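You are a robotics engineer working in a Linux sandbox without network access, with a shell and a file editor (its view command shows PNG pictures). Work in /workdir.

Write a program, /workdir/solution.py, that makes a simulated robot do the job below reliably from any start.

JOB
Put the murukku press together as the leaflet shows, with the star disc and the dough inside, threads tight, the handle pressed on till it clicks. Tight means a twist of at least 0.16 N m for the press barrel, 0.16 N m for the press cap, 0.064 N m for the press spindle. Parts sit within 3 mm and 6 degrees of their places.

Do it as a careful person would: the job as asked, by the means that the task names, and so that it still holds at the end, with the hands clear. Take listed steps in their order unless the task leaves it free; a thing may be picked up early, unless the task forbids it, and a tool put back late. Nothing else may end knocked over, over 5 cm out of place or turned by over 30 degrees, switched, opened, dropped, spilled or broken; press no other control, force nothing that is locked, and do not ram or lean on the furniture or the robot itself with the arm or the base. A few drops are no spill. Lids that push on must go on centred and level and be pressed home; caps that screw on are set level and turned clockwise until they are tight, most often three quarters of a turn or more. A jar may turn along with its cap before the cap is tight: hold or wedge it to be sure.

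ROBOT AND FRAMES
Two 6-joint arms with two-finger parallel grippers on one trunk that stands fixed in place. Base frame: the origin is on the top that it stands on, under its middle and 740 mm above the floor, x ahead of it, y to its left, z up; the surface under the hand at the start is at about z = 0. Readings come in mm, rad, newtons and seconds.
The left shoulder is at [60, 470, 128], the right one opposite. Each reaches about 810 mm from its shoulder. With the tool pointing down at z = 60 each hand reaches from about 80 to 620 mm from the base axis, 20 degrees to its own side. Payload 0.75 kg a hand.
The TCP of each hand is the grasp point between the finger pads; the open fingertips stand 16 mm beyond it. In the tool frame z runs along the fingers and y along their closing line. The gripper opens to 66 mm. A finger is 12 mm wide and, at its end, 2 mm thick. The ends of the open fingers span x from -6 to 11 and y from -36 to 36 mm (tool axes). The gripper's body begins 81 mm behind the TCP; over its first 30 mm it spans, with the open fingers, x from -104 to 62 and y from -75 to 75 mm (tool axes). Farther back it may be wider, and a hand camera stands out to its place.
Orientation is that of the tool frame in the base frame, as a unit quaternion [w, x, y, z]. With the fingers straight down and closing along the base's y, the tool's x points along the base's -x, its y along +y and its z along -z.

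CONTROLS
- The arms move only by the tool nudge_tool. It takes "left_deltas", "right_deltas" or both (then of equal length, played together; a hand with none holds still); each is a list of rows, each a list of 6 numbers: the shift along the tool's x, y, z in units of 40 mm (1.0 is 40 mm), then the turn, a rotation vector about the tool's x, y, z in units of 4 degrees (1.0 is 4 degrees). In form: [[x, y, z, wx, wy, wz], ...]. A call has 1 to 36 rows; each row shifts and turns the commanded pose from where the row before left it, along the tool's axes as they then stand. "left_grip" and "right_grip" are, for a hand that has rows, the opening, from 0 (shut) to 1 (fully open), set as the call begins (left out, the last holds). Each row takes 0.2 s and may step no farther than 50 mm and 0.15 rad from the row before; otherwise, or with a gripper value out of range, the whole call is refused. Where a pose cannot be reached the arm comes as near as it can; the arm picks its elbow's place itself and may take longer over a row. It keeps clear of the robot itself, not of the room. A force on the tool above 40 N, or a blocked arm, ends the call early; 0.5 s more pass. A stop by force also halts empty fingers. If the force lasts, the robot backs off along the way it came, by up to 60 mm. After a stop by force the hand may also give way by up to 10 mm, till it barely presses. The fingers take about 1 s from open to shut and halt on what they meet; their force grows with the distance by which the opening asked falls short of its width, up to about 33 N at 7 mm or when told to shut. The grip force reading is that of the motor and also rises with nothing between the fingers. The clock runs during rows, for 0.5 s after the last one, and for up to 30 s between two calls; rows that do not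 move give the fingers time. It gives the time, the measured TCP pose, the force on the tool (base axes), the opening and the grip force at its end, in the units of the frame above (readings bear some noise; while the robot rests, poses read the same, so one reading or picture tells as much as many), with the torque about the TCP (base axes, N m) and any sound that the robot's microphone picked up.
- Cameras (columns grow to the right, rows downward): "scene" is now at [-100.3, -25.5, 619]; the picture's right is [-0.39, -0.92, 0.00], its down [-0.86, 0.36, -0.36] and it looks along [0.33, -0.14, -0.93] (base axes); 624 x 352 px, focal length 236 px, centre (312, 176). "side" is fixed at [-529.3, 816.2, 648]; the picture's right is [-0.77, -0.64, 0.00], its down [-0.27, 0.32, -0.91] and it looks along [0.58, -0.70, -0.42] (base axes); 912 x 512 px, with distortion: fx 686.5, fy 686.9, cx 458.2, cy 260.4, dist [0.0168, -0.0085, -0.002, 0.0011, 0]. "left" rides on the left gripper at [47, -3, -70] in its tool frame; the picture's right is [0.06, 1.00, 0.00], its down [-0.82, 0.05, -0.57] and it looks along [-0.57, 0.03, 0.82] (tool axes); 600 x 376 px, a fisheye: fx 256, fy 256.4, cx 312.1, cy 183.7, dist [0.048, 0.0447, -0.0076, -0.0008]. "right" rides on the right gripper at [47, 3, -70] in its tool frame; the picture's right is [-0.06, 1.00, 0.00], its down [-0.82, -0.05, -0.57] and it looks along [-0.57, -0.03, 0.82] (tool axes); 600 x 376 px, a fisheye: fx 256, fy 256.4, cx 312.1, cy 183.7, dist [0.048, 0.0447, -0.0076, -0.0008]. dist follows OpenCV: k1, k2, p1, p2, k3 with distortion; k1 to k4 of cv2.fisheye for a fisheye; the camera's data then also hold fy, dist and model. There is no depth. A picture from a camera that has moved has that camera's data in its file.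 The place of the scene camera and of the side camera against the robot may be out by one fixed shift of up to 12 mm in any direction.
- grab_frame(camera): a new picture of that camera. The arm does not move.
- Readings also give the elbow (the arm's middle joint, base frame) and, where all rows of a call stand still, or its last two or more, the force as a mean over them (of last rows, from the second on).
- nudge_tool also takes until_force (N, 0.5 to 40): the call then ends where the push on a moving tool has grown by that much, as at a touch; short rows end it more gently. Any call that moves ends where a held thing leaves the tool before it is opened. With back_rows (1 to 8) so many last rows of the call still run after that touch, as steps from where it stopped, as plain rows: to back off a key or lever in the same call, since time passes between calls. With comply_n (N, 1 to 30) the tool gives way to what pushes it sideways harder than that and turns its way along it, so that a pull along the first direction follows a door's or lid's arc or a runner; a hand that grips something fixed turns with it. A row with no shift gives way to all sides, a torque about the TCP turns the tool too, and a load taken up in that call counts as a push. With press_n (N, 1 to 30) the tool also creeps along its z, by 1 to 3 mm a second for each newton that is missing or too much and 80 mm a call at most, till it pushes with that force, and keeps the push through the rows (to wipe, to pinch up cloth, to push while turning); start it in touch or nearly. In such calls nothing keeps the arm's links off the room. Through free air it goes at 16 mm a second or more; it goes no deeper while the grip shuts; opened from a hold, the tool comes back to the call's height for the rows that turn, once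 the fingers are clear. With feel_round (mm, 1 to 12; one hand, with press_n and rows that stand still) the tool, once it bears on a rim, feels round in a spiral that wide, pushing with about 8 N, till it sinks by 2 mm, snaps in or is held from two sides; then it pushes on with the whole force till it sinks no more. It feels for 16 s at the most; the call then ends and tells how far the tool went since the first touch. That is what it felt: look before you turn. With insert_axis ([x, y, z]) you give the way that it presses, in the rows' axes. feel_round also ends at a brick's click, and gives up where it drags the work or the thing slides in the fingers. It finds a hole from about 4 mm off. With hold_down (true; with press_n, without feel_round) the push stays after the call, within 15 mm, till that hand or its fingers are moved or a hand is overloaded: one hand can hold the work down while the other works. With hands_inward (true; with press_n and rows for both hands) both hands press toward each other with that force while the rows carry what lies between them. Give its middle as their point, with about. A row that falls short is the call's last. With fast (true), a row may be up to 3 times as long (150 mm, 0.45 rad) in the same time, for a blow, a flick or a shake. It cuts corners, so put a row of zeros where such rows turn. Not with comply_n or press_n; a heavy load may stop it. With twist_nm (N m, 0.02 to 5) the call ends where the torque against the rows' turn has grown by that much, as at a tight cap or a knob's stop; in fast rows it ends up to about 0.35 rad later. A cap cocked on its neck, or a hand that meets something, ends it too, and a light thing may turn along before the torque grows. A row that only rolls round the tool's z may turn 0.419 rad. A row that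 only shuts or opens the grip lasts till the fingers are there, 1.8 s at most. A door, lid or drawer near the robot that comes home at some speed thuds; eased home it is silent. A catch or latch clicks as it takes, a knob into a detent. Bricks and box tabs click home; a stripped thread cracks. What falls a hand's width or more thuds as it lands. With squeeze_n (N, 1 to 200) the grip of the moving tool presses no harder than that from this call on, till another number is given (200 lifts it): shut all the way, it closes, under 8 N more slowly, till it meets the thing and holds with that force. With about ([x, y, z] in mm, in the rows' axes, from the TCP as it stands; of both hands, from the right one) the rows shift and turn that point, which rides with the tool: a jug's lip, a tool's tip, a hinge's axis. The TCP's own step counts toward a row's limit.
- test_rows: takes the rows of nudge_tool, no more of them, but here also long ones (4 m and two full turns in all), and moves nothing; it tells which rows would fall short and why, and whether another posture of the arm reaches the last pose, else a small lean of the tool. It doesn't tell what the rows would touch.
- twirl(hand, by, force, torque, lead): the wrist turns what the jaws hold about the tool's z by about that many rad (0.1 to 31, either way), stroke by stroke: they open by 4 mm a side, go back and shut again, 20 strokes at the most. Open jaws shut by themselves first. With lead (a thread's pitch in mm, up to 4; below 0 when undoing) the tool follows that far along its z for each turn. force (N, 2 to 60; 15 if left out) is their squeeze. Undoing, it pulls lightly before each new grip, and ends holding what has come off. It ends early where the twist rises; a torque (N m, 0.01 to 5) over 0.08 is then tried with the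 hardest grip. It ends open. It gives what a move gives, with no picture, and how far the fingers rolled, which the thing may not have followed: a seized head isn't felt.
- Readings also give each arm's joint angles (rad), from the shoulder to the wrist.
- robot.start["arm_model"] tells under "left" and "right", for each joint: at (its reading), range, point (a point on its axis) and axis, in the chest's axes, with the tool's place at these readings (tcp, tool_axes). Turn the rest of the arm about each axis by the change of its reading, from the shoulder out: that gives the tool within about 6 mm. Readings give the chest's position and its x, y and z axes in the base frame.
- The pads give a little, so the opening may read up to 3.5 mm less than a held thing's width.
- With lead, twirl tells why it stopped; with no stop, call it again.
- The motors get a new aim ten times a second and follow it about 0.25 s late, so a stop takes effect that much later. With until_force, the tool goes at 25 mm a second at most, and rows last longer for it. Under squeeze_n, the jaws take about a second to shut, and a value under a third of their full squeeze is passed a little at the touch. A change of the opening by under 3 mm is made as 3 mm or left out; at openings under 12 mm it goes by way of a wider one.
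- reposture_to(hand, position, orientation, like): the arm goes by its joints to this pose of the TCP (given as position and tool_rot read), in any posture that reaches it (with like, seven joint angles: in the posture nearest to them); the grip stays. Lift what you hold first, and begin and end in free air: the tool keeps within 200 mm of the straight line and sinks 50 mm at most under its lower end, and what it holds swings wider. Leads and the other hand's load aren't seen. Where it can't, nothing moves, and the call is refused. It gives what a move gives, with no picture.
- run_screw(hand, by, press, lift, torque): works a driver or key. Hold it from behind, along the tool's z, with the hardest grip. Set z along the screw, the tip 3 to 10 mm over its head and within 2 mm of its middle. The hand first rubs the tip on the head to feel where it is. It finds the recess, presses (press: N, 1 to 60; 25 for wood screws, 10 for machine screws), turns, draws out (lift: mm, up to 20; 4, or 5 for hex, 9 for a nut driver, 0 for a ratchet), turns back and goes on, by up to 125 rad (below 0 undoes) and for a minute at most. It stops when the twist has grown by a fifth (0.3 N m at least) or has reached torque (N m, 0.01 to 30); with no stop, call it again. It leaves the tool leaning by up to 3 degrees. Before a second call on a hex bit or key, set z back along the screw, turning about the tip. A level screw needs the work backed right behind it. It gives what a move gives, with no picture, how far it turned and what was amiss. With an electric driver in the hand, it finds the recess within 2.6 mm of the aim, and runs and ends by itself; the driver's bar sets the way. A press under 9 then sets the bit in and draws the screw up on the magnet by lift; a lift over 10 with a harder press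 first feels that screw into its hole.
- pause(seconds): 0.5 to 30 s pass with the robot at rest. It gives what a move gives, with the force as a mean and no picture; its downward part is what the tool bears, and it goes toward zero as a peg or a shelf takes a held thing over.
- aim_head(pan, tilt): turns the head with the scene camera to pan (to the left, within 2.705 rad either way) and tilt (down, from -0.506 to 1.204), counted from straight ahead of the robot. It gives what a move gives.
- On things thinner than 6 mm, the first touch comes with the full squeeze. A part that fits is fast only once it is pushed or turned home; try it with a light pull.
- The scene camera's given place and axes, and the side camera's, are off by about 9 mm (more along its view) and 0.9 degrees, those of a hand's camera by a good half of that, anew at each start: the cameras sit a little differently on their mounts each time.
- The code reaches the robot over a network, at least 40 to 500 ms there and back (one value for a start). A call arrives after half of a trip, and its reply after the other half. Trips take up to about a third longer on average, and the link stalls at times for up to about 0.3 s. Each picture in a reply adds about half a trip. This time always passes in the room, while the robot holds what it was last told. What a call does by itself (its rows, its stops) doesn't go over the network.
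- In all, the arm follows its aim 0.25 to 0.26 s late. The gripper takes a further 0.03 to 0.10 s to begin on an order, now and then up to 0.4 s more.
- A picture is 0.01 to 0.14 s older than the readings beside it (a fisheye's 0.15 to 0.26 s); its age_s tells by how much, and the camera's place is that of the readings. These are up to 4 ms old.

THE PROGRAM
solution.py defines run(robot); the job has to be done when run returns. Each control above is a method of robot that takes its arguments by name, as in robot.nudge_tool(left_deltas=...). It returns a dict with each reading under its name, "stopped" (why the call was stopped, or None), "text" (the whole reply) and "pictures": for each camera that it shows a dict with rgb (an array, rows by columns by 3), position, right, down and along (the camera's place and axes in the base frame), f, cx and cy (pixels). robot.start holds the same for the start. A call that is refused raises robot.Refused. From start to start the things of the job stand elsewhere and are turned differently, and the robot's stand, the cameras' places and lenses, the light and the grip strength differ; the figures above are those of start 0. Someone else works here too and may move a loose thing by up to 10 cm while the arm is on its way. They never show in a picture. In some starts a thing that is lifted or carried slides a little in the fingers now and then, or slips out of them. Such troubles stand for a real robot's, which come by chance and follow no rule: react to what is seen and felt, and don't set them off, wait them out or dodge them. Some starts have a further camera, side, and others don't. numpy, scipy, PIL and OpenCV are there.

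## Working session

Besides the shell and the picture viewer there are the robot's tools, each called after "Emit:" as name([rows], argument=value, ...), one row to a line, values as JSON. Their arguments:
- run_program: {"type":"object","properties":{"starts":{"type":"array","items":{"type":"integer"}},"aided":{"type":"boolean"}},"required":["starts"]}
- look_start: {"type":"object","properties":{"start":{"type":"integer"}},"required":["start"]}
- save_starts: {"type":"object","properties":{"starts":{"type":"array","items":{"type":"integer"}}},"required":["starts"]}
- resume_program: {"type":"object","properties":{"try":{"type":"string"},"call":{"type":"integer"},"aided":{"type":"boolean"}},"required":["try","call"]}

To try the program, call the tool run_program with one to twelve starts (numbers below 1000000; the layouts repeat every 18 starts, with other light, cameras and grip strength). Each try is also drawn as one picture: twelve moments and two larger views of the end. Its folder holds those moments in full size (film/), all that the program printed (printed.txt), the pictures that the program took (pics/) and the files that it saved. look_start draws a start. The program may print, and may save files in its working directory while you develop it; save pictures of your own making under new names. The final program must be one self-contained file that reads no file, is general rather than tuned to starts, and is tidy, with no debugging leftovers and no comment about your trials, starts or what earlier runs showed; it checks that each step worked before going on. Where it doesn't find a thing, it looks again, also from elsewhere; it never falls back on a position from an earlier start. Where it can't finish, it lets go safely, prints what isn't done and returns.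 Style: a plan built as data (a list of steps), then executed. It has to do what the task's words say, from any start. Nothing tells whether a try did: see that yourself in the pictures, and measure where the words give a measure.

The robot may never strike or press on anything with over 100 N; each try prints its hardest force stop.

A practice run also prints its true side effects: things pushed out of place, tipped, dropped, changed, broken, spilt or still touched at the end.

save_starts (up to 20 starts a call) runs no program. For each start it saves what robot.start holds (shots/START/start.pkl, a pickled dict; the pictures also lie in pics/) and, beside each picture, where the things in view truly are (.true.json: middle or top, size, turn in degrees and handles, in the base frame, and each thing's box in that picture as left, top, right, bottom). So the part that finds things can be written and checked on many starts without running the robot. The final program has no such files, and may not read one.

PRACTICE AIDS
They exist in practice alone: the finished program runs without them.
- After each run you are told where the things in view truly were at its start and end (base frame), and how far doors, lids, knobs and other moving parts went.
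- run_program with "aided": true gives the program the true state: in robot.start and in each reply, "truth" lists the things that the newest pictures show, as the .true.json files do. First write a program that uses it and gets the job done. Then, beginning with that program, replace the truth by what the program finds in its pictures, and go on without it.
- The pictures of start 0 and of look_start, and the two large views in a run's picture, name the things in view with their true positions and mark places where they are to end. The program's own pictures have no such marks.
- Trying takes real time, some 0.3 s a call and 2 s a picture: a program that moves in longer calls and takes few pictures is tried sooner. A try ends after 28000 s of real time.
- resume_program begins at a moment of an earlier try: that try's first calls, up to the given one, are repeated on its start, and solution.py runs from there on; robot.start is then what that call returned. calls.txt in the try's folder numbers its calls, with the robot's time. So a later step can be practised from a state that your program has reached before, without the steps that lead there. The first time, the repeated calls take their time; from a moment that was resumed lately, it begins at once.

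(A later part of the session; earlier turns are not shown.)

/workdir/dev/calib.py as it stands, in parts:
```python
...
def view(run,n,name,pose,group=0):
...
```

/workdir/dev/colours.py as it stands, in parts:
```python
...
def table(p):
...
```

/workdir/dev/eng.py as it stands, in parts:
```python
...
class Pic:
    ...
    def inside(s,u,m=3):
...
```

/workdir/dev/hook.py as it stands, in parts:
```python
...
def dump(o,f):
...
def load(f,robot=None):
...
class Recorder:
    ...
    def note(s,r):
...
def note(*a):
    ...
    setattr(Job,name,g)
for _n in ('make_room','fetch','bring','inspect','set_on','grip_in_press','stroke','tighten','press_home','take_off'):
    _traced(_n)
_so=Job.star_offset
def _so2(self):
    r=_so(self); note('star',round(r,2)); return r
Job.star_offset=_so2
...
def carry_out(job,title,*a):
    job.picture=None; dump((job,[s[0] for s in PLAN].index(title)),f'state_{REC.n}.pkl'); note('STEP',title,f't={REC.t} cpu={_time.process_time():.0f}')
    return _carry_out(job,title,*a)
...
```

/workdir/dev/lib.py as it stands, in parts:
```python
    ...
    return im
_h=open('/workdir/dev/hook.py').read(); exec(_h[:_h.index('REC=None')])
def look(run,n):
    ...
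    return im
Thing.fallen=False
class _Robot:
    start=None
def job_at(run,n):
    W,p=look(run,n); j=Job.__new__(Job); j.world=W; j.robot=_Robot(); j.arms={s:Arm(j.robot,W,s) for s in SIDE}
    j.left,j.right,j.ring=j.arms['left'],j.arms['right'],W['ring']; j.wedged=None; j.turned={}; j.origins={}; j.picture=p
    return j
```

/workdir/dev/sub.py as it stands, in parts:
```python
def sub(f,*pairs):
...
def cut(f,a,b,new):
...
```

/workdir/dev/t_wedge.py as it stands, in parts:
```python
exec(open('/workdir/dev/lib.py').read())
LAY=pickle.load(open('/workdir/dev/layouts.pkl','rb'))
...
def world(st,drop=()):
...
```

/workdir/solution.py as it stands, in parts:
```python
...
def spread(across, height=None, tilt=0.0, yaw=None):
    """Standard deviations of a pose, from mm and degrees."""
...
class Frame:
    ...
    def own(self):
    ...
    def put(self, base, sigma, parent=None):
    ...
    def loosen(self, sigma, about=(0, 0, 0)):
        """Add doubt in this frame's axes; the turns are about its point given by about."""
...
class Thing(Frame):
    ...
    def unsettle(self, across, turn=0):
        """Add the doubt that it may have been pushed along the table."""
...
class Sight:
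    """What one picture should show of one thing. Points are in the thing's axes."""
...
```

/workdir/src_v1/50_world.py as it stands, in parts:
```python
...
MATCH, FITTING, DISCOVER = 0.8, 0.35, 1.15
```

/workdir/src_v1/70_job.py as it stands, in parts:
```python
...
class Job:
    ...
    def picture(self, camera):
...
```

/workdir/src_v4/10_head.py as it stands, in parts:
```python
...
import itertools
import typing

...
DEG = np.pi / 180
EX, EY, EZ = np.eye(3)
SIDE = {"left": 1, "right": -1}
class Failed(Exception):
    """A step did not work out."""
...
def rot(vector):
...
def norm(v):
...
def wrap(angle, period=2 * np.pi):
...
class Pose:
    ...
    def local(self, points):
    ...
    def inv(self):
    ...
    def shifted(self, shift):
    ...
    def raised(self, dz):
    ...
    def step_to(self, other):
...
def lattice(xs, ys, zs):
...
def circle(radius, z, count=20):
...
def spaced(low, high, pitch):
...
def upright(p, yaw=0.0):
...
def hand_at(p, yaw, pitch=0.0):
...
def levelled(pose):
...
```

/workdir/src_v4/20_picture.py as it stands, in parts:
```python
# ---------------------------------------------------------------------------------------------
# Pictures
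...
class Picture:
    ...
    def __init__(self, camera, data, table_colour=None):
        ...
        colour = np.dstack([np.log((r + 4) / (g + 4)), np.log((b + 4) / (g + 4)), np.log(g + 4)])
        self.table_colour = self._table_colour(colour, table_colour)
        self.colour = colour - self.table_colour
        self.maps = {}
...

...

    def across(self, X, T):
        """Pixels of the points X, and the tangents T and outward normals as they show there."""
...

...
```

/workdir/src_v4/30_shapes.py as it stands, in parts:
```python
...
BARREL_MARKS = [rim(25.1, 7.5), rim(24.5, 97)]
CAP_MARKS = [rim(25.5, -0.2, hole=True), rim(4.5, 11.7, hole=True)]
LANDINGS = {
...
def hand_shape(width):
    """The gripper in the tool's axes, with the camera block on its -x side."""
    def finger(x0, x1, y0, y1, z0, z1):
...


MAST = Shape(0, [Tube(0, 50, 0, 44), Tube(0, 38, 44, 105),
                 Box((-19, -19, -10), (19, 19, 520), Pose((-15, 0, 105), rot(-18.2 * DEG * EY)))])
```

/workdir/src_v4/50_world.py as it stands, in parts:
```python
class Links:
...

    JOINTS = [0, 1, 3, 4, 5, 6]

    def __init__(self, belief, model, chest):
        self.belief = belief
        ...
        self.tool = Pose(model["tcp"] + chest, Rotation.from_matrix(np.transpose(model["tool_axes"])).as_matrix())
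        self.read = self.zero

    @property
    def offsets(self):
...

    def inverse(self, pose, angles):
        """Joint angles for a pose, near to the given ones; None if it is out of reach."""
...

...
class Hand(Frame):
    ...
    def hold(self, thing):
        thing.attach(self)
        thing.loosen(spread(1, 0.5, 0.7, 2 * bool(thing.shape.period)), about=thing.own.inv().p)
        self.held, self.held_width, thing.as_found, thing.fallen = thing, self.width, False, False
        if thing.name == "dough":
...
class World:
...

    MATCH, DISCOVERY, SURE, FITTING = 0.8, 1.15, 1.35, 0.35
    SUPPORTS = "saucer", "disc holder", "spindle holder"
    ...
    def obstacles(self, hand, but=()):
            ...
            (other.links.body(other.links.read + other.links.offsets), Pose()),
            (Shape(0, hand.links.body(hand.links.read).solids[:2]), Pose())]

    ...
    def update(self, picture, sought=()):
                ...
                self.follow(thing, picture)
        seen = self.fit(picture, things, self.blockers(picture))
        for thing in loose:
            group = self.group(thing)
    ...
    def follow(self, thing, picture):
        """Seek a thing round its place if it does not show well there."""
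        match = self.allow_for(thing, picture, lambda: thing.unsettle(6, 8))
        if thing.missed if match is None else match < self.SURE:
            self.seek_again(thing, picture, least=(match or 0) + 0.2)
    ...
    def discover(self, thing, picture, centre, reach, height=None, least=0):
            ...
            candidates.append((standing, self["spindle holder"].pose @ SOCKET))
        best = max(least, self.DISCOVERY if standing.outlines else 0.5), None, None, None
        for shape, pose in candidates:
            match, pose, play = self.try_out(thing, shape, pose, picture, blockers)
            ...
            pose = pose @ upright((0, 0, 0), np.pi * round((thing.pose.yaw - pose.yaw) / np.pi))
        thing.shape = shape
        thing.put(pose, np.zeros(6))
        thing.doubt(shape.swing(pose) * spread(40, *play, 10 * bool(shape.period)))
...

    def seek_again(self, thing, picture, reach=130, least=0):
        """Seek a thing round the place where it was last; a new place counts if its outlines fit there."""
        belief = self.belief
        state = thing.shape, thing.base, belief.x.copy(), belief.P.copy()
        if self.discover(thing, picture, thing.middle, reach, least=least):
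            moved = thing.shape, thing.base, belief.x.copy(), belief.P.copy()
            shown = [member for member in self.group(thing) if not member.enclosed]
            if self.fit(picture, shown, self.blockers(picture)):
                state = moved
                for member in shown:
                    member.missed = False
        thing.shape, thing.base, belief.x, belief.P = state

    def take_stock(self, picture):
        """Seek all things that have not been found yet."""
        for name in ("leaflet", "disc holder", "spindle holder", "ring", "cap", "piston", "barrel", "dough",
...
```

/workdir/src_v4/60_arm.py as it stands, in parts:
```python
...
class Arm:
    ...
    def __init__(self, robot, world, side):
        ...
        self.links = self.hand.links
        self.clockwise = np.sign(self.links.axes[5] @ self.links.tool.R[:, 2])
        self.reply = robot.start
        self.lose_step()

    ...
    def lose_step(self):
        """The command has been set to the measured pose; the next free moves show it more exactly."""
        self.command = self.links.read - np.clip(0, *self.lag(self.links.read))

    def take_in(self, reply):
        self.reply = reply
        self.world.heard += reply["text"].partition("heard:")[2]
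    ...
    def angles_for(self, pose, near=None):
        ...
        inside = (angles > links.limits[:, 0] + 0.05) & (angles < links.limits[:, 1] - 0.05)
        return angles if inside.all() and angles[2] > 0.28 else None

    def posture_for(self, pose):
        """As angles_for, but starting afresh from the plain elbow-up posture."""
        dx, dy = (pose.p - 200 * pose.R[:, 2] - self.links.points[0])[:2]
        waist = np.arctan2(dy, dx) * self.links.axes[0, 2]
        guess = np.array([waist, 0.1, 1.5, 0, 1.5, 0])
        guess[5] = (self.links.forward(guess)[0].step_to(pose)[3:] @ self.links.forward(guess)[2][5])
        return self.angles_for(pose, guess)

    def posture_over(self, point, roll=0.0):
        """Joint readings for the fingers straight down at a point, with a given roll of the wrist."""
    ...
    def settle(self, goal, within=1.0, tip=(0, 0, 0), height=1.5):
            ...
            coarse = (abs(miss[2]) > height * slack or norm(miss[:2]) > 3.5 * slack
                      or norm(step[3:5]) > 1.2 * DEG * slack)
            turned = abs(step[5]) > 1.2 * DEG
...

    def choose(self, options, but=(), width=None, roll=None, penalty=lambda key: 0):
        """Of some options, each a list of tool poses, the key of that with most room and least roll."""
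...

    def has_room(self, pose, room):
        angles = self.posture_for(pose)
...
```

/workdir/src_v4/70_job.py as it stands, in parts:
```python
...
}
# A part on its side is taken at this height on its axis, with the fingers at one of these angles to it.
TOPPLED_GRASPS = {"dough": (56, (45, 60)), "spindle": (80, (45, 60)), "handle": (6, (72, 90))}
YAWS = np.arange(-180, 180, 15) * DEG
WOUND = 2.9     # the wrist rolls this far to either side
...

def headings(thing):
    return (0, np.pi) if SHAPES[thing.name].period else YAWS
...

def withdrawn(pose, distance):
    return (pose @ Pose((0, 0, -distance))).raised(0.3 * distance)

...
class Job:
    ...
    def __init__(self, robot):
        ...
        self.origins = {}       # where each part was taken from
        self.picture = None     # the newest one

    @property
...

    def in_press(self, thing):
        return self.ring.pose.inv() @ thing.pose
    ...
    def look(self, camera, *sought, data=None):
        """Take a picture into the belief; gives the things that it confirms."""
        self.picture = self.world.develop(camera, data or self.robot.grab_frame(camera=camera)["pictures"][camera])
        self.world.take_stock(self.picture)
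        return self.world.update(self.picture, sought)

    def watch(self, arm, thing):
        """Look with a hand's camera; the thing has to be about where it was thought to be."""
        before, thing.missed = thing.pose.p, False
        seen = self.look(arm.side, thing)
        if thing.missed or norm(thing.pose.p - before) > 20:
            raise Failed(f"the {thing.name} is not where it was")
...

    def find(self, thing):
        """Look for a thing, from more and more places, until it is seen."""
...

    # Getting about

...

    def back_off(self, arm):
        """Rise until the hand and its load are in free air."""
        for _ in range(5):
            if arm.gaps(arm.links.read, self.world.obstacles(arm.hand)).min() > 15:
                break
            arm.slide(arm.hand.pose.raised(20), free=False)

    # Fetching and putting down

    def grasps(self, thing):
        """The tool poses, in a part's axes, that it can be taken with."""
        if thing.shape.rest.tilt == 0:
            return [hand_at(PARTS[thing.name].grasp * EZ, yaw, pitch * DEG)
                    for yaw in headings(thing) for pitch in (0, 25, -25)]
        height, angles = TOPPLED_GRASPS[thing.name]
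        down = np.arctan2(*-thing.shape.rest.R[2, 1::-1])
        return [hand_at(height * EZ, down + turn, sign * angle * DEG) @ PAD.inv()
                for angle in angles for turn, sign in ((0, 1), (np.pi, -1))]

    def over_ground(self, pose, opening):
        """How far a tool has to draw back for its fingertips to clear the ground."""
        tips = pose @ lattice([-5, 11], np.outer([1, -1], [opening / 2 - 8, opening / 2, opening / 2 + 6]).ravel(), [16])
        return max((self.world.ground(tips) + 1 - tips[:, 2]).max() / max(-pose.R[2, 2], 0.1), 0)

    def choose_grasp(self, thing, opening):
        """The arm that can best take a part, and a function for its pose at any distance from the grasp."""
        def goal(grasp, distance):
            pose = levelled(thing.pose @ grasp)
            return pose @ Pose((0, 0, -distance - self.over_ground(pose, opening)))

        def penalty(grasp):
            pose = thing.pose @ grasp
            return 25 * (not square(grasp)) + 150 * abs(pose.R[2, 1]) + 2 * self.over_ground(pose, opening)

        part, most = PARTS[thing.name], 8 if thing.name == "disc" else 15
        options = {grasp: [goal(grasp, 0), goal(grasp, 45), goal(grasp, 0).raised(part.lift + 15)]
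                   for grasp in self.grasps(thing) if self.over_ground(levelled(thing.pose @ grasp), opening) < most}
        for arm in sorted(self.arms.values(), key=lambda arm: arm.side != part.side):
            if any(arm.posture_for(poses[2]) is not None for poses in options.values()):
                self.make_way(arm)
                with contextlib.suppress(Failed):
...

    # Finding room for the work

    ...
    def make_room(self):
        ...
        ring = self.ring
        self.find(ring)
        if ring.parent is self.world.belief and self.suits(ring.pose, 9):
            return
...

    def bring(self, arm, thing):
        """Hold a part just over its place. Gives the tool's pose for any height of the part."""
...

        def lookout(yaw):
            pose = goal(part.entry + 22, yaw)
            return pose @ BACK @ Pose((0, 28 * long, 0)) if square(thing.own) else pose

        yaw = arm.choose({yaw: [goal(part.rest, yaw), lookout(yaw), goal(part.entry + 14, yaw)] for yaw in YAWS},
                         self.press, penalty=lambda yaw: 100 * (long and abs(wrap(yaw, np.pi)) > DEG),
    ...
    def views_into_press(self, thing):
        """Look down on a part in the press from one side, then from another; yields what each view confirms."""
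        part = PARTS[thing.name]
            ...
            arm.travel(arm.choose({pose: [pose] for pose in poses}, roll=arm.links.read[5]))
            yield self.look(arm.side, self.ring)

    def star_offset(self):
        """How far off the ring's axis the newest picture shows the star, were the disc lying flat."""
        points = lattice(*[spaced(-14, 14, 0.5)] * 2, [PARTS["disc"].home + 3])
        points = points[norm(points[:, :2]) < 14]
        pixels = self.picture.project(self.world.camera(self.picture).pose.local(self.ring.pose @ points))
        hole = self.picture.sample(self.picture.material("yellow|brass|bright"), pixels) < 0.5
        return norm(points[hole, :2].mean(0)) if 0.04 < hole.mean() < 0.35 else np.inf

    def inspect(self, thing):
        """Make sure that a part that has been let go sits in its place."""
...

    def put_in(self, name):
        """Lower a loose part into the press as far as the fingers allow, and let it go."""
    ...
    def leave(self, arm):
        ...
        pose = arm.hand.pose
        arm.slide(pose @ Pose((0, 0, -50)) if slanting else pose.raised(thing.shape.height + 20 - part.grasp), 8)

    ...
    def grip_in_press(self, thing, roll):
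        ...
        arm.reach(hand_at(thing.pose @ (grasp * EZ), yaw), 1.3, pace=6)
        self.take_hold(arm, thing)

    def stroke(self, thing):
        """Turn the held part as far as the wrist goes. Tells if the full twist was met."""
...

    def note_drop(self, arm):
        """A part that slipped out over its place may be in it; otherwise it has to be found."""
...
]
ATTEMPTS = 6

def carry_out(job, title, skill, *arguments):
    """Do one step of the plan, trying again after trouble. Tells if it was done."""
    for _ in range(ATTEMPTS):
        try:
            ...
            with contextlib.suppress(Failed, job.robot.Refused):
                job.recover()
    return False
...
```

```bash
cd /workdir && cat > /tmp/ed.py <<'E'
exec(open('/workdir/dev/sub.py').read())
# --- shapes
sub('src/30_shapes.py',
('''    """The gripper in the tool's axes, with the camera block on its -x side."""''','''    """The gripper in the tool's axes."""'''),
('''MAST = Shape(0,''','''ARM_BASE = Shape(0, [Tube(0, 105, 0, 25), Tube(0, 75, 0, 230), Box((-200, -65, 0), (0, 65, 75))])
MAST = Shape(0,'''))
# --- picture
sub('src/20_picture.py',
('''    def across(self, X, T):''','''    def groove(self, view, radius, z):
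        """How clearly a line runs round a cylinder, whose pose is view, at about a height."""
        x, y, _ = view.inv().p
        angles, heights = np.meshgrid(np.arctan2(y, x) + np.linspace(-0.9, 0.9, 25), spaced(z - 5, z + 5, 0.5))
        pixels = self.project(view @ np.dstack([radius * np.cos(angles), radius * np.sin(angles), heights]))
        light = self.sample(self.colour, pixels)[..., 2]
        return (abs(light[6:] + light[:-6] - 2 * light[3:-3]) * self.shows(pixels).all(0)).mean(1).max()

    def across(self, X, T):'''),
('''        self.table_colour = self._table_colour(colour, table_colour)
''','''        downward = self.given.R[2, 2] < -0.55 or table_colour is None
        self.table_colour = self._table_colour(colour, table_colour) if downward else table_colour
'''))
# --- world
sub('src/50_world.py',
('''    def inverse(self, pose, angles):''','''    def guess(self, pose):
        """Rough joint angles for a pose, with the elbow up; None if it is out of reach."""
        shoulder, elbow, wrist = self.points[[1, 2, 4]]
        dx, dy, dz = way = pose @ self.tool.local(wrist) - shoulder
        a, b, c = norm(np.array([elbow - shoulder, wrist - elbow, way]))
        if not abs(a - b) < c < a + b:
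            return None
        slope = np.arctan2(np.hypot(dx, dy), dz)
        upper = slope - np.arccos((a * a + c * c - b * b) / (2 * a * c)) - self.CRANK
        fore = slope + np.arccos((b * b + c * c - a * a) / (2 * b * c))
        angles = np.array([np.arctan2(dy, dx) * self.axes[0, 2], upper, fore - upper, 0, 0, 0])
        R = self.forward(angles)[0].R.T @ pose.R
        angles[3:] = (self.clockwise * np.arctan2(R[1, 2], R[0, 2]), np.arccos(np.clip(R[2, 2], -1, 1)),
                      self.clockwise * np.arctan2(R[2, 1], -R[2, 0]))
        return angles

    def inverse(self, pose, angles):'''),
('''    JOINTS = [0, 1, 3, 4, 5, 6]
''','''    JOINTS = [0, 1, 3, 4, 5, 6]
    CRANK = 0.196   # the line from shoulder to elbow leans so far when the shoulder reads 0
'''),
('''        self.read = self.zero

''','''        self.clockwise = np.sign(self.axes[5] @ self.tool.R[:, 2])
        self.read = self.zero

'''),
('''        thing.loosen(spread(1, 0.5, 0.7, 2 * bool(thing.shape.period)), about=thing.own.inv().p)
        self.held,''','''        tilt = 3 if thing.fallen else 0.7
        thing.loosen(spread(1, 0.5, tilt, 2 * bool(thing.shape.period)), about=thing.own.inv().p)
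        self.held,'''),
('''    MATCH, DISCOVERY, SURE, FITTING = 0.8, 1.15, 1.35, 0.35''','''    MATCH, DISCOVERY, SURE, FITTING = 0.8, 1.15, 1.35, 0.35'''),
('''            (Shape(0, hand.links.body(hand.links.read).solids[:2]), Pose())]''','''            (ARM_BASE, Pose(hand.links.points[0] * (1, 1, 0)))]'''),
('''        seen = self.fit(picture, things, self.blockers(picture))
        for thing in loose:''','''        things = [thing for thing in things if not (thing.fallen and thing.missed)]
        seen = self.fit(picture, things, self.blockers(picture))
        for thing in loose:'''),
('''        match = self.allow_for(thing, picture, lambda: thing.unsettle(6, 8))
        if thing.missed if''','''        if thing.fallen and thing.missed:
            self.seek_again(thing, picture, 250)
            return
        match = self.allow_for(thing, picture, lambda: thing.unsettle(6, 8))
        if thing.missed if'''),
('''        best = max(least, self.DISCOVERY if standing.outlines else 0.5), None, None, None
''','''        if thing.fallen and thing.name != "barrel":
            least = max(least, self.SURE)
        best = max(least, self.DISCOVERY if standing.outlines else 0.5), None, None, None
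'''),
('''        thing.shape = shape
        thing.put(pose, np.zeros(6))''','''        if thing.name == "barrel" and shape is not standing:
            pose = max(pose, pose @ Pose(standing.height * EZ, rot(np.pi * EX)), key=lambda end: sum(
                picture.groove(camera.pose.inv() @ end, 25.3, z) for z in BARREL_GROOVES))
        thing.shape = shape
        thing.put(pose, np.zeros(6))'''),
)
cut('src/50_world.py','    def seek_again','    def take_stock','''    def seek_again(self, thing, picture, reach=130, least=0):
        """Seek a thing round the place where it was last. Tells if its outlines fit a new place."""
        belief, found = self.belief, False
        state = thing.shape, thing.base, belief.x.copy(), belief.P.copy()
        if self.discover(thing, picture, thing.middle, reach, least=least):
            moved = thing.shape, thing.base, belief.x.copy(), belief.P.copy()
            shown = [member for member in self.group(thing) if not member.enclosed]
            if found := bool(self.fit(picture, shown, self.blockers(picture))):
                state = moved
                for member in shown:
                    member.missed = False
        thing.shape, thing.base, belief.x, belief.P = state
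        return found

''')
sub('src/30_shapes.py',('''CAP_MARKS =''','''BARREL_GROOVES = 70.5, 89.5     # they tell its upper end from its lower one
CAP_MARKS ='''))
# --- arm
sub('src/60_arm.py',
('''        self.clockwise = np.sign(self.links.axes[5] @ self.links.tool.R[:, 2])
        self.reply = robot.start
''','''        self.clockwise = self.links.clockwise
        self.reply = robot.start
        self.choice, self.shunned = None, []     # the pose chosen last, and those that led to trouble
'''),
('''        command = self.links.read
        self.take_in(self.robot.reposture_to(hand=self.side, position=position, orientation=orientation, like=angles))
        self.command = command
''','''        self.command = self.links.read
        with contextlib.suppress(self.robot.Refused):
            self.take_in(self.robot.reposture_to(hand=self.side, position=position, orientation=orientation, like=angles))
'''),
('''        return angles if inside.all() and angles[2] > 0.28 else None''',
'''        plain = angles[2] > 0.28 and abs(angles[3]) < 2.5 and angles[4] > 0.2
        return angles if inside.all() and plain else None'''),
('''                      or norm(step[3:5]) > 1.2 * DEG * slack)''',
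'''                      or norm(step[3:5]) > 1.2 * DEG * slack or abs(miss[:2] @ pose.R[:2, 2]) > within * slack)'''),
)
cut('src/60_arm.py','    def posture_for','    def posture_over','''    def posture_for(self, pose):
        """As angles_for, but whatever the posture is now."""
        guess = self.links.guess(pose.shifted(-self.links.shift))
        return None if guess is None else self.angles_for(pose, guess - self.links.offsets)

''')
cut('src/60_arm.py','    def choose','    def has_room','''    def strain(self, angles, roll=None):
        """A cost for a posture with the wrist wrung, nearly straight, or far from a given roll."""
        rolled = angles[5]
        return (3 * abs(angles[3]) + 40 * max(0.5 - angles[4], angles[4] - 2.0, 0) + 200 * max(abs(rolled) - 2.92, 0)
                + (2 * abs(rolled) + abs(rolled - self.links.read[5]) if roll is None else 3 * abs(rolled - roll)))

    def choose(self, options, but=(), width=None, roll=None, penalty=lambda key: 0):
        """Of some options, each a list of tool poses, the key of that with most room and least strain."""
        obstacles, best, chosen = self.world.obstacles(self.hand, but), np.inf, None
        for key in sorted(options, key=penalty):
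            if penalty(key) > best:
                break
            postures = [self.posture_for(pose) for pose in options[key]]
            if all(angles is not None for angles in postures):
                gaps = np.min([self.gaps(angles, obstacles, width) for angles in postures], axis=0)
                steps = [options[key][0].step_to(pose) for pose in self.shunned]
                cost = (penalty(key) + self.strain(postures[0], roll) + (np.maximum(25 - gaps, 0) ** 2).sum() / 12
                        + 20 * sum(norm(step[:3]) < 8 and norm(step[3:]) < 20 * DEG for step in steps))
                if gaps[0] > -2 and gaps[1:].min() > 0.5 and cost < best:
                    best, chosen = cost, key
        if chosen is None:
            raise Failed(f"no room for the {self.side} hand")
        self.choice = options[chosen][0]
        return chosen

    def shun_choice(self):
        if self.choice:
            self.shunned.append(self.choice)
        self.choice = None

''')
# --- job
J='src/70_job.py'
cut(J,'# A part on its side is taken','YAWS =','''# A part that has toppled is taken at this height on its axis, where it is so wide.
WAISTS = {"ring": (2, 60), "disc": (1.5, 49), "barrel": (50, 50), "dough": (32, 36), "piston": (9, 42),
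          "cap": (7.5, 58), "spindle": (80, 22), "handle": (6, 17)}
''')
cut(J,'def headings','def withdrawn','''def bearings(thing):
    """The yaws, in a part's axes, at which the fingers can close on it."""
    play = {"ring": 35, "handle": 5}.get(thing.name, 180) * DEG
    return [yaw for yaw in YAWS if abs(wrap(yaw, np.pi)) < play]


def square(grasp):
    """Whether a tool pose in a part's axes points straight along the part."""
    return grasp.tilt > 165 * DEG


def crosswise(grasp):
    return grasp.tilt < 135 * DEG


def opening_for(width):
    return min(width + 26, 66)


def drawn_back(pose, distance):
    return pose @ Pose((0, 0, -distance))


''')
sub(J,('''    return (pose @ Pose((0, 0, -distance))).raised(0.3 * distance)''','''    return drawn_back(pose, distance).raised(0.3 * distance)'''),
('''        self.picture = None     # the newest one
''','''        self.pictures = {}      # the newest one of each camera
'''),
('''        self.picture = self.world.develop(camera, data or self.robot.grab_frame(camera=camera)["pictures"][camera])
        self.world.take_stock(self.picture)
        return self.world.update(self.picture, sought)
''','''        data = data or self.robot.grab_frame(camera=camera)["pictures"][camera]
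        self.pictures[camera] = picture = self.world.develop(camera, data)
        self.world.take_stock(picture)
        return self.world.update(picture, sought)
'''),
('''    def in_press(self, thing):''','''    def other(self, arm):
        return self.left if arm is self.right else self.right

    def holder(self, thing):
        return next((arm for arm in self.arms.values() if arm.hand.held is thing), None)

    def in_press(self, thing):'''),
('''        before, thing.missed = thing.pose.p, False
        seen = self.look(arm.side, thing)
        if thing.missed or norm(thing.pose.p - before) > 20:''','''        before, thing.missed = thing.pose, False
        seen = self.look(arm.side, thing)
        if thing.missed or norm(thing.pose.p - before.p) > 20 or thing.pose.R[:, 2] @ before.R[:, 2] < 0.8:'''),
)
cut(J,'    def find(self','    # Getting about','''    def lookouts(self, thing):
        """Moves to one place after another from which a thing might be seen; yields the camera to use."""
        yield "scene"
        arms = sorted(self.arms.values(), key=lambda arm: arm.side != PARTS[thing.name].side)
        x, y, _ = thing.middle if thing.base else (150, 0, 0)
        for place in (None, (170, 130, 190), (90, 260, 230), (250, 280, 230)):
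            for arm, yaws in itertools.product(arms, ((60, 90, 120), (-120, -90, -60))):
                try:
                    self.make_way(arm)
                    self.go_near(arm, [place or (x, SIDE[arm.side] * y, 160)], yaws, 0)
                except Failed:
                    continue
                yield arm.side
            with contextlib.suppress(Failed):
                self.withdraw()
            thing.fallen = self.world.group(thing) == [thing] and not (self.left.hand.held or self.right.hand.held)
            yield "scene"

    def find(self, thing):
        """Look for a thing, from more and more places, until it is seen."""
        cameras = self.lookouts(thing)
        while True:
            if thing.base and thing.fallen and not thing.missed:
                self.examine(thing)
            if thing.base and not thing.missed:
                return
            camera = next(cameras, None)
            if camera is None:
                raise Failed(f"the {thing.name} is nowhere to be seen")
            self.look(camera, thing)
            if thing.missed and thing.parent is self.world.belief:
                self.world.seek_again(thing, self.pictures[camera], 400)

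    def examine(self, thing):
        """Tell from close by how a part lies that may have fallen; it counts as missed if it is not there."""
        height = max(95, SHAPES[thing.name].height + 45)
        for _ in range(2):
            x, y, _ = thing.middle
            poses = [hand_at((x, y, height + rise), yaw, pitch * DEG)
                     for yaw in YAWS[::2] for rise, pitch in ((0, 0), (50, 0), (30, -25), (30, 25))]
            try:
                arm, pose = self.choose_arm(thing, {pose: [pose] for pose in poses}, width=66,
                                            penalty=lambda pose: pose.p[2] / 2 + 60 * (np.pi - pose.tilt))
            except Failed:
                return
            arm.grip(66)
            arm.travel(pose)
            self.look(arm.side)
            thing.missed = not self.world.seek_again(thing, self.pictures[arm.side], 200)
            if thing.missed or norm(thing.middle[:2] - (x, y)) < 40:
                break
        thing.fallen = thing.missed or thing.pose.tilt > 3 * DEG

''')
cut(J,'    def back_off','    # Finding room for the work','''    def back_off(self, arm):
        """Draw back, or rise with a load, until the hand is in free air."""
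        for _ in range(5):
            if arm.gaps(arm.links.read, self.world.obstacles(arm.hand)).min() > 15:
                break
            pose = arm.hand.pose
            arm.slide(pose.raised(20) if arm.hand.held else drawn_back(pose, 20), free=False)

    def choose_arm(self, thing, options, **terms):
        """The arm that can best take up one of some options near a part, and the key of that option."""
        for arm in sorted(self.arms.values(), key=lambda arm: arm.side != PARTS[thing.name].side):
            if any(arm.posture_for(poses[-1]) is not None for poses in options.values()):
                self.make_way(arm)
                with contextlib.suppress(Failed):
                    return arm, arm.choose(options, **terms)
        raise Failed(f"neither hand can get at the {thing.name}")

    # Fetching and putting down

    def grasps(self, thing):
        """The tool poses, in a part's axes, that it can be taken with, and its width there."""
        part, rest = PARTS[thing.name], thing.shape.rest
        if rest.tilt == 0:
            return [hand_at(part.grasp * EZ, yaw, pitch * DEG)
                    for yaw in bearings(thing) for pitch in (0, 25, -25)], part.width
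        height, width = WAISTS[thing.name]
        yaws = bearings(thing) if rest.tilt > 175 * DEG else np.array([0, np.pi]) + np.pi / 2 * (thing.name == "handle")
        return [rest.inv() @ hand_at(rest @ (height * EZ), yaw, pitch * DEG) @ PAD.inv()
                for yaw in yaws for pitch in (0, 15, -15, 30, -30)], width

    def over_ground(self, pose, opening):
        """How far a tool has to draw back for its fingertips to clear the ground."""
        tips = pose @ lattice([-5, 11], np.outer([1, -1], [opening / 2 - 8, opening / 2, opening / 2 + 6]).ravel(), [16])
        return max((self.world.ground(tips) + 1 - tips[:, 2]).max() / max(-pose.R[2, 2], 0.1), 0)

    def choose_grasp(self, thing, grasps, opening):
        """The arm that can best take a part, and a function for its pose at any distance from the grasp."""
        def goal(grasp, distance):
            pose = levelled(thing.pose @ grasp)
            return drawn_back(pose, distance + self.over_ground(pose, opening))

        def penalty(grasp):
            pose = thing.pose @ grasp
            if not crosswise(grasp):
                awkward = 25 * (not square(grasp)) + 0.3 * abs(wrap(grasp.yaw, np.pi)) / DEG * (thing.name == "ring")
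            elif thing.name in SET_SIDEWAYS:
                # The camera has to end up over the hand, and the hand must not point upward.
                awkward = 100 * (grasp.R[2, 0] < 0) + 150 * max(grasp.R[2, 2], 0) + 40 * abs(grasp.R[2, 2])
            else:
                awkward = 40 * (np.pi - pose.tilt) + 100 * (not counter_grasps(thing, grasp, opening - 20))
            return awkward + 150 * abs(pose.R[2, 1]) + 2 * self.over_ground(pose, opening)

        part, most = PARTS[thing.name], 8 if thing.name == "disc" else 15
        options = {grasp: [goal(grasp, 0), goal(grasp, 45), goal(grasp, 0).raised(part.lift + 15)]
                   for grasp in grasps if self.over_ground(levelled(thing.pose @ grasp), opening) < most}
        arm, grasp = self.choose_arm(thing, options, but=[thing], width=opening, penalty=functools.cache(penalty))
        return arm, functools.partial(goal, grasp)

    def fetch(self, thing):
        """Have a part held so that it can be put into the press. Gives the arm that holds it."""
        arm = self.holder(thing) or self.pick_up(thing)
        return self.hand_over(arm) if crosswise(thing.own) and thing.name not in SET_SIDEWAYS else arm

    def close_in(self, arm, thing, goal, short=0):
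        """Bring the open fingers round a part, looking at it on the way."""
        arm.travel(goal(45))
        thing.unsettle(4, 3)
        seen = self.watch(arm, thing)
        arm.reach(goal(22), 1.5, height=3)
        thing.unsettle(1)
        if not (self.watch(arm, thing) or seen):
            thing.missed = True
            raise Failed(f"the {thing.name} cannot be made out")
        arm.reach(goal(short), pace=8)
        thing.unsettle(1)
        self.watch(arm, thing)
        arm.settle(goal(short))

    def pick_up(self, thing):
        self.look("scene")
        self.find(thing)
        grasps, width = self.grasps(thing)
        opening = opening_for(width)
        arm, goal = self.choose_grasp(thing, grasps, opening)
        arm.grip(opening)
        overview = goal(150 - goal(0).p[2])
        if goal(0).p[2] < 80 and arm.has_room(overview, 15):
            arm.travel(overview)
            self.watch(arm, thing)
        flat = thing.name == "disc" and thing.pose.p[2] < self.world.ground(circle(30, 0) + thing.pose.p).max() + 6
        self.close_in(arm, thing, goal, 3 * flat)
        if flat:
            arm.slide(goal(-2), 3, free=False)
            arm.press(1)
        self.origins[thing] = thing.pose
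        self.take_hold(arm, thing, width, opening)
        clear = arm.hand.pose.raised(CARRIED)
        arm.slide(clear if arm.has_room(clear, 12) else arm.hand.pose.raised(PARTS[thing.name].lift), 10)
        self.look(arm.side)
        return arm

    def take_hold(self, arm, thing, width, opening=66):
        if abs(arm.grip(0, PARTS[thing.name].squeeze) - width + 1) > 4:
            arm.grip(opening)
            raise Failed(f"the fingers missed the {thing.name}")
        if giver := self.holder(thing):
            giver.hand.release()
        arm.hand.hold(thing)

    def let_go(self, arm, opening=None):
        thing = arm.hand.release()
        arm.grip(opening or arm.hand.width + 9)
        return thing

    def meeting(self, giver, taker):
        """A pose in free air for the giver's load, and the grasp that the taker can then make on it."""
        thing, random = giver.hand.held, np.random.default_rng(len(giver.shunned))
        given = thing.own.inv()
        takes = counter_grasps(thing, given, giver.hand.width + 6)
        if not takes:
            raise Failed(f"the {thing.name} cannot be handed over")
        turns = Rotation.random(3000, random).as_matrix()
        fingers = np.stack([turns @ given.R[:, 2], -turns[:, :, 2]], 1)
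        inward = np.outer([-SIDE[giver.side], -SIDE[taker.side]], 0.5 * EY) - EZ
        turns = turns[np.argsort((norm(fingers - inward) ** 2).sum(1))[:400]]
        options, costs = {}, {}
        for R, p in zip(turns, random.uniform((70, -100, 140), (240, 100, 280), (len(turns), 3))):
            place = Pose(p - R @ thing.shape.middle, R)
            for take in takes:
                angles = taker.posture_for(place @ take)
                if angles is not None and taker.posture_for(drawn_back(place @ take, 60)) is not None:
                    options[place, take] = [place @ given, drawn_back(place @ given, 60)]
                    gaps = taker.gaps(angles, self.world.standing())
                    costs[place, take] = taker.strain(angles) + (np.maximum(40 - gaps, 0) ** 2).sum() / 4
        return giver.choose(options, penalty=costs.get)

    def hand_over(self, giver):
        """Pass a part that was picked up toppled to the other hand, which takes it the proper way."""
        thing, taker = giver.hand.held, self.other(giver)
        width = PARTS[thing.name].width
        self.park(taker)
        taker.grip(opening_for(width))
        place, take = self.meeting(giver, taker)
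        giver.travel(place @ thing.own.inv())
        self.look(giver.side)
        giver.hand.hold(giver.hand.release())
        giver.hand.loosen(spread(3, tilt=1.5))
        self.close_in(taker, thing, lambda distance: drawn_back(thing.pose @ take, distance))
        self.take_hold(taker, thing, width, opening_for(width))
        giver.grip(giver.hand.width + 14)
        giver.slide(drawn_back(giver.hand.pose, 60), 8)
        self.make_way(taker)
        self.look(taker.side)
        return taker

    def put_down(self, arm, place):
        """Set what the hand holds down at a place outside the press."""
        thing = arm.hand.held
        lift, pivot = PARTS[thing.name].lift, place @ thing.shape.middle

        def goal(rise, yaw):
            return upright(pivot + rise * EZ, yaw) @ place.shifted(-pivot) @ thing.own.inv()

        under = [other for other in self.world.known() if other.shape.distance(other.pose.local(place.p[None])) < 17]
        yaws = (0, np.pi) if thing.shape.period else YAWS
        yaw = arm.choose({yaw: [goal(0, yaw), goal(lift, yaw)] for yaw in yaws}, under)
        arm.travel(goal(lift, yaw))
        self.look(arm.side)
        arm.reach(goal(lift - 8, yaw), tip=thing.own.p)
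        arm.slide(goal(0, yaw), 4, free=False)
        arm.press(2)
        arm.press(0)
        pose = thing.pose
        self.let_go(arm)
        thing.put(upright((*pose.p[:2], place.p[2]), pose.yaw), spread(5, 0.3, 0.2, 4 * bool(thing.shape.period)))
        thing.as_found = True
        arm.slide(drawn_back(arm.hand.pose, 30), 8)
        if place.tilt > 5 * DEG:
            self.lose(thing)
        else:
            self.watch(arm, thing)

    def put_aside(self, arm):
        """Put what a hand holds back on its holder, or else on a free spot of the table."""
        thing, around = arm.hand.held, self.world.obstacles(arm.hand)
        origin = self.origins[thing]
        places = [origin] if origin.p[2] > 8 and origin.tilt < 5 * DEG else []
        rest = thing.shape.rest if crosswise(thing.own) else Pose()
        spots = lattice(np.arange(20, 280, 20), SIDE[arm.side] * np.arange(-40, 320, 20), [0])
        room = np.min([shape.distance(at.local(spots + 5 * EZ)) for shape, at in around], axis=0)
        places += [upright(spot, origin.yaw) @ rest for spot in spots[np.argsort(-room)[:6]]]
        for place in places:
            if arm.hand.held and not arm.hand.lost_hold:
                with contextlib.suppress(Failed):
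                    self.put_down(arm, place)

''')
sub(J,('''def withdrawn(pose, distance):''','''def counter_grasps(thing, given, width):
    """The square grasps on a part that leave room for a hand which holds it at given, with some width."""
    part, giver = PARTS[thing.name], hand_shape(round(width))
    taker = hand_shape(opening_for(part.width))
    takes = [hand_at(part.grasp * EZ, yaw) for yaw in bearings(thing)]
    gaps = [min(giver.gap(given.local(take @ taker.surface)), taker.gap(take.local(given @ giver.surface)))
            for take in takes]
    return [takes[i] for i in np.argsort(gaps)[::-1][:4] if gaps[i] > 5]


def withdrawn(pose, distance):'''),
('''YAWS = np''','''# These go so high on the press that a level hand can set them on; the others change hands to be righted.
SET_SIDEWAYS = "spindle", "handle"
YAWS = np'''),
('''        if ring.parent is self.world.belief and self.suits(ring.pose, 9):''','''        if ring.parent is self.world.belief and not ring.fallen and self.suits(ring.pose, 9):'''),
('''        self.find(ring)
        if ring.parent''','''        if not self.holder(ring):
            self.find(ring)
        if ring.parent'''),
('''        def lookout(yaw):
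            pose = goal(part.entry + 22, yaw)
            return pose @ BACK @ Pose((0, 28 * long, 0)) if square(thing.own) else pose

        yaw = arm.choose({yaw: [goal(part.rest, yaw), lookout(yaw), goal(part.entry + 14, yaw)] for yaw in YAWS},''',
'''        def lookout(yaw):
            return goal(part.entry + 22, yaw) @ aside

        aside = self.step_aside(arm, goal(part.entry + 22, 0), support)
        yaw = arm.choose({yaw: [goal(part.rest, yaw), lookout(yaw), goal(part.entry + 14, yaw)] for yaw in YAWS},'''),
('''    def bring(self, arm, thing):''','''    def step_aside(self, arm, pose, support):
        """The level step from a pose, in the tool's axes, after which its camera sees the support past the load."""
        thing = arm.hand.held

        def shown(shift):
            tool = pose.shifted(shift)
            blockers = [(thing.shape, tool @ thing.own)] + [(member.shape, member.pose) for member in self.press]
            camera = types.SimpleNamespace(pose=tool @ arm.hand.camera.own)
            sight = Sight(support, self.pictures[arm.side], camera, blockers)
            return sight.coverage * len(sight.X) * sight.pixel * (1 - norm(shift) / 120)

        if square(thing.own):
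            return BACK @ Pose((0, 28 * (thing.name == "handle"), 0))
        return Pose(max(upright((0, 0, 0), pose.yaw) @ lattice([0, 25, 50, -25], [0, 28], [0]), key=shown) @ pose.R)

    def bring(self, arm, thing):'''),
('''            yield self.look(arm.side, self.ring)

    def star_offset(self):
        """How far off the ring's axis the newest picture shows the star, were the disc lying flat."""''',
'''            seen = self.look(arm.side, self.ring)
            yield self.pictures[arm.side], seen

    def star_offset(self, picture):
        """How far off the ring's axis a picture shows the star, were the disc lying flat."""'''),
('''from one side, then from another; yields what each view confirms."""''','''from two sides; yields each picture and what it confirms."""'''),
('''        pixels = self.picture.project(self.world.camera(self.picture).pose.local(self.ring.pose @ points))
        hole = self.picture.sample(self.picture.material("yellow|brass|bright"), pixels) < 0.5''',
'''        pixels = picture.project(self.world.camera(picture).pose.local(self.ring.pose @ points))
        hole = picture.sample(picture.material("yellow|brass|bright"), pixels) < 0.5'''),
('''        self.take_hold(arm, thing)

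    def stroke''','''        self.take_hold(arm, thing, PARTS[thing.name].width)

    def stroke'''),
('''        arm.slide(pose @ Pose((0, 0, -50)) if slanting''','''        arm.slide(drawn_back(pose, 50) if slanting'''),
)
cut(J,'    def inspect','    def put_in','''    def sits(self, thing, height):
        """Whether a part that has been let go shows in the press at a height."""
        views = self.views_into_press(thing)
        if thing.name == "disc":
            return all(self.star_offset(picture) < 2 for picture, _ in views)
        play = 7 if thing.name in ("dough", "piston") else 3
        return any(thing in seen and abs(self.in_press(thing).p[2] - height) < play for _, seen in views)

    def inspect(self, thing):
        if not self.sits(thing, PARTS[thing.name].home):
            raise Failed(f"the {thing.name} does not sit in its place")

''')
cut(J,'    def note_drop','# -------------------------------------------------------','''    def lose(self, thing):
        """A part has to be sought, and may lie anyhow."""
        x, y, _ = middle = thing.middle
        thing.put(upright((x, y, self.world.ground(middle[None])[0]), thing.pose.yaw), spread(6, 6, 3))
        thing.as_found = thing.missed = thing.fallen = True
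        thing.enclosed = False
        self.turned.pop(thing, None)

    def note_drop(self, arm):
        """A part that slipped out over the press may have fallen into its place."""
        thing = arm.hand.release()
        part = PARTS[thing.name]
        if part.support and norm(self.in_press(thing).p[:2]) < 25:
            threaded = part.turns or thing.name == "handle"
            share = self.turned.get(thing, 0) / (2 * np.pi * part.turns) if part.turns else not threaded
            height = part.rest + min(share, 1) * (part.home - part.rest)
            self.expect_in_press(thing, height, 1.5)
            thing.enclosed = thing.name == "disc"
            if threaded:
                self.turned.setdefault(thing, 0.0)
            arm.grip(66)
            self.back_off(arm)
            if self.sits(thing, height):
                return
        self.lose(thing)
        arm.grip(66)

    def recover(self, afresh):
        """Get both hands into free air and see how things stand; afresh, a held part is put down too."""
        for arm in self.arms.values():
            arm.shun_choice()
            if arm.hand.lost_hold:
                self.note_drop(arm)
            elif arm.hand.held in self.turned:
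                self.leave(arm)
        self.unwedge()
        for arm in sorted(self.arms.values(), key=lambda arm: bool(arm.hand.held)):
            self.back_off(arm)
        self.look("scene")
        for arm in self.arms.values():
            if afresh and (thing := arm.hand.held):
                self.make_way(arm)
                self.put_aside(arm)
                thing.fallen = not arm.hand.held

    def give_up(self):
        """Put down whatever is still held, and take the hands away."""
        for arm in self.arms.values():
            with contextlib.suppress(Failed, self.robot.Refused):
                if arm.hand.held:
                    self.put_aside(arm)
                self.park(arm)


''')
sub(J,('''    for _ in range(ATTEMPTS):''','''    for attempt in range(1, ATTEMPTS + 1):'''),('job.recover()','job.recover(afresh=attempt % 4 == 0)'),('ATTEMPTS = 6','ATTEMPTS = 10'))
sub('src/10_head.py',('import typing','import types\nimport typing'))
sub('dev/hook.py',('''def _so2(self):
    r=_so(self)''','''def _so2(self,p):
    r=_so(self,p)'''),('job.picture=None; dump(','pics,job.pictures=job.pictures,{}; dump('),("note('STEP'","job.pictures=pics; note('STEP'"),("'make_room','fetch',","'make_room','pick_up','examine','fetch',"))
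sub('dev/lib.py',('j.picture=p','j.pictures={p.camera:p}'),('Thing.fallen=False','Thing.fallen=False\nLinks.clockwise=None'))
E
python3 /tmp/ed.py && ./build.py && python3 -m py_compile solution.py && sed -i 's/^Links.clockwise=None//' dev/lib.py && cat dev/t_room.py && sed -n '14,$p' dev/t_wedge.py
```

```text
exec(open('/workdir/dev/t_wedge.py').read().split('def swept')[0])
for st in range(18):
    job=world(st); t=time.time(); job.fetch=lambda r:None; job.find=lambda r:None; out=[]
    job.put_down=lambda a,p:out.append(p); job.make_room(); r=job.ring.pose
    print(st,r.p[:2],'->',(out[0].p[:2]-r.p[:2],round((out[0].yaw-r.yaw)/DEG)) if out else 'stays',f'{time.time()-t:.1f}s')
def wedge_poses(job,arm,height):
    W=job.world; ring=W['ring']; rated=[]
    obstacles=W.obstacles(arm.hand,('ring','disc','barrel'))
    obstacles=obstacles[:-3]+obstacles[-2:]+[(swept(62),upright(ring.pose.p+height*EZ))]
    fingers=Shape(0,hand_shape(0).solids[:6]); face=lattice(np.linspace(36,62,8),[-4],[2,8,14,20])
    for wing,yaw,lean,roll in itertools.product((0,np.pi),np.arange(135,196,15)*DEG,np.array([44,48])*DEG,np.array([-90,90])*DEG):
        R=hand_at((0,0,0),yaw,lean).R@rot(roll*EZ)
        local=Pose((50,-4,8)-R@(3,0,16),R)
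        while fingers.distance(local.local(face)).min()<1.5: local=local.shifted(-EY)
        local=upright((0,0,0),wing)@local; pose=ring.pose@local
        q=arm.posture_for(pose)
        if q is None or arm.posture_for((pose@Pose((0,0,-40))).raised(12)) is None: continue
        pts=pose@hand_shape(0).surface; body=pts[pose.local(pts)[:,2]<-27]
        room=min([body[:,2].min()]+[s.gap(at.local(pts)) for s,at in obstacles])
        rated.append((min(room,18)-2*abs(q[3]),room,local,(wing,yaw/DEG,lean/DEG,roll/DEG),q))
    rated.sort(key=lambda r:-r[0])
    return rated
if __name__=='__main__':
  for st in range(18):
    job=world(st,('barrel','disc')); r=wedge_poses(job,job.arms['left'],107)
    print(st,job.world['ring'].pose.p[:2],round(job.world['ring'].pose.yaw/DEG),[(round(x[1]),np.round(x[3]).astype(int).tolist()) for x in r[:3]],r[0][4])
```

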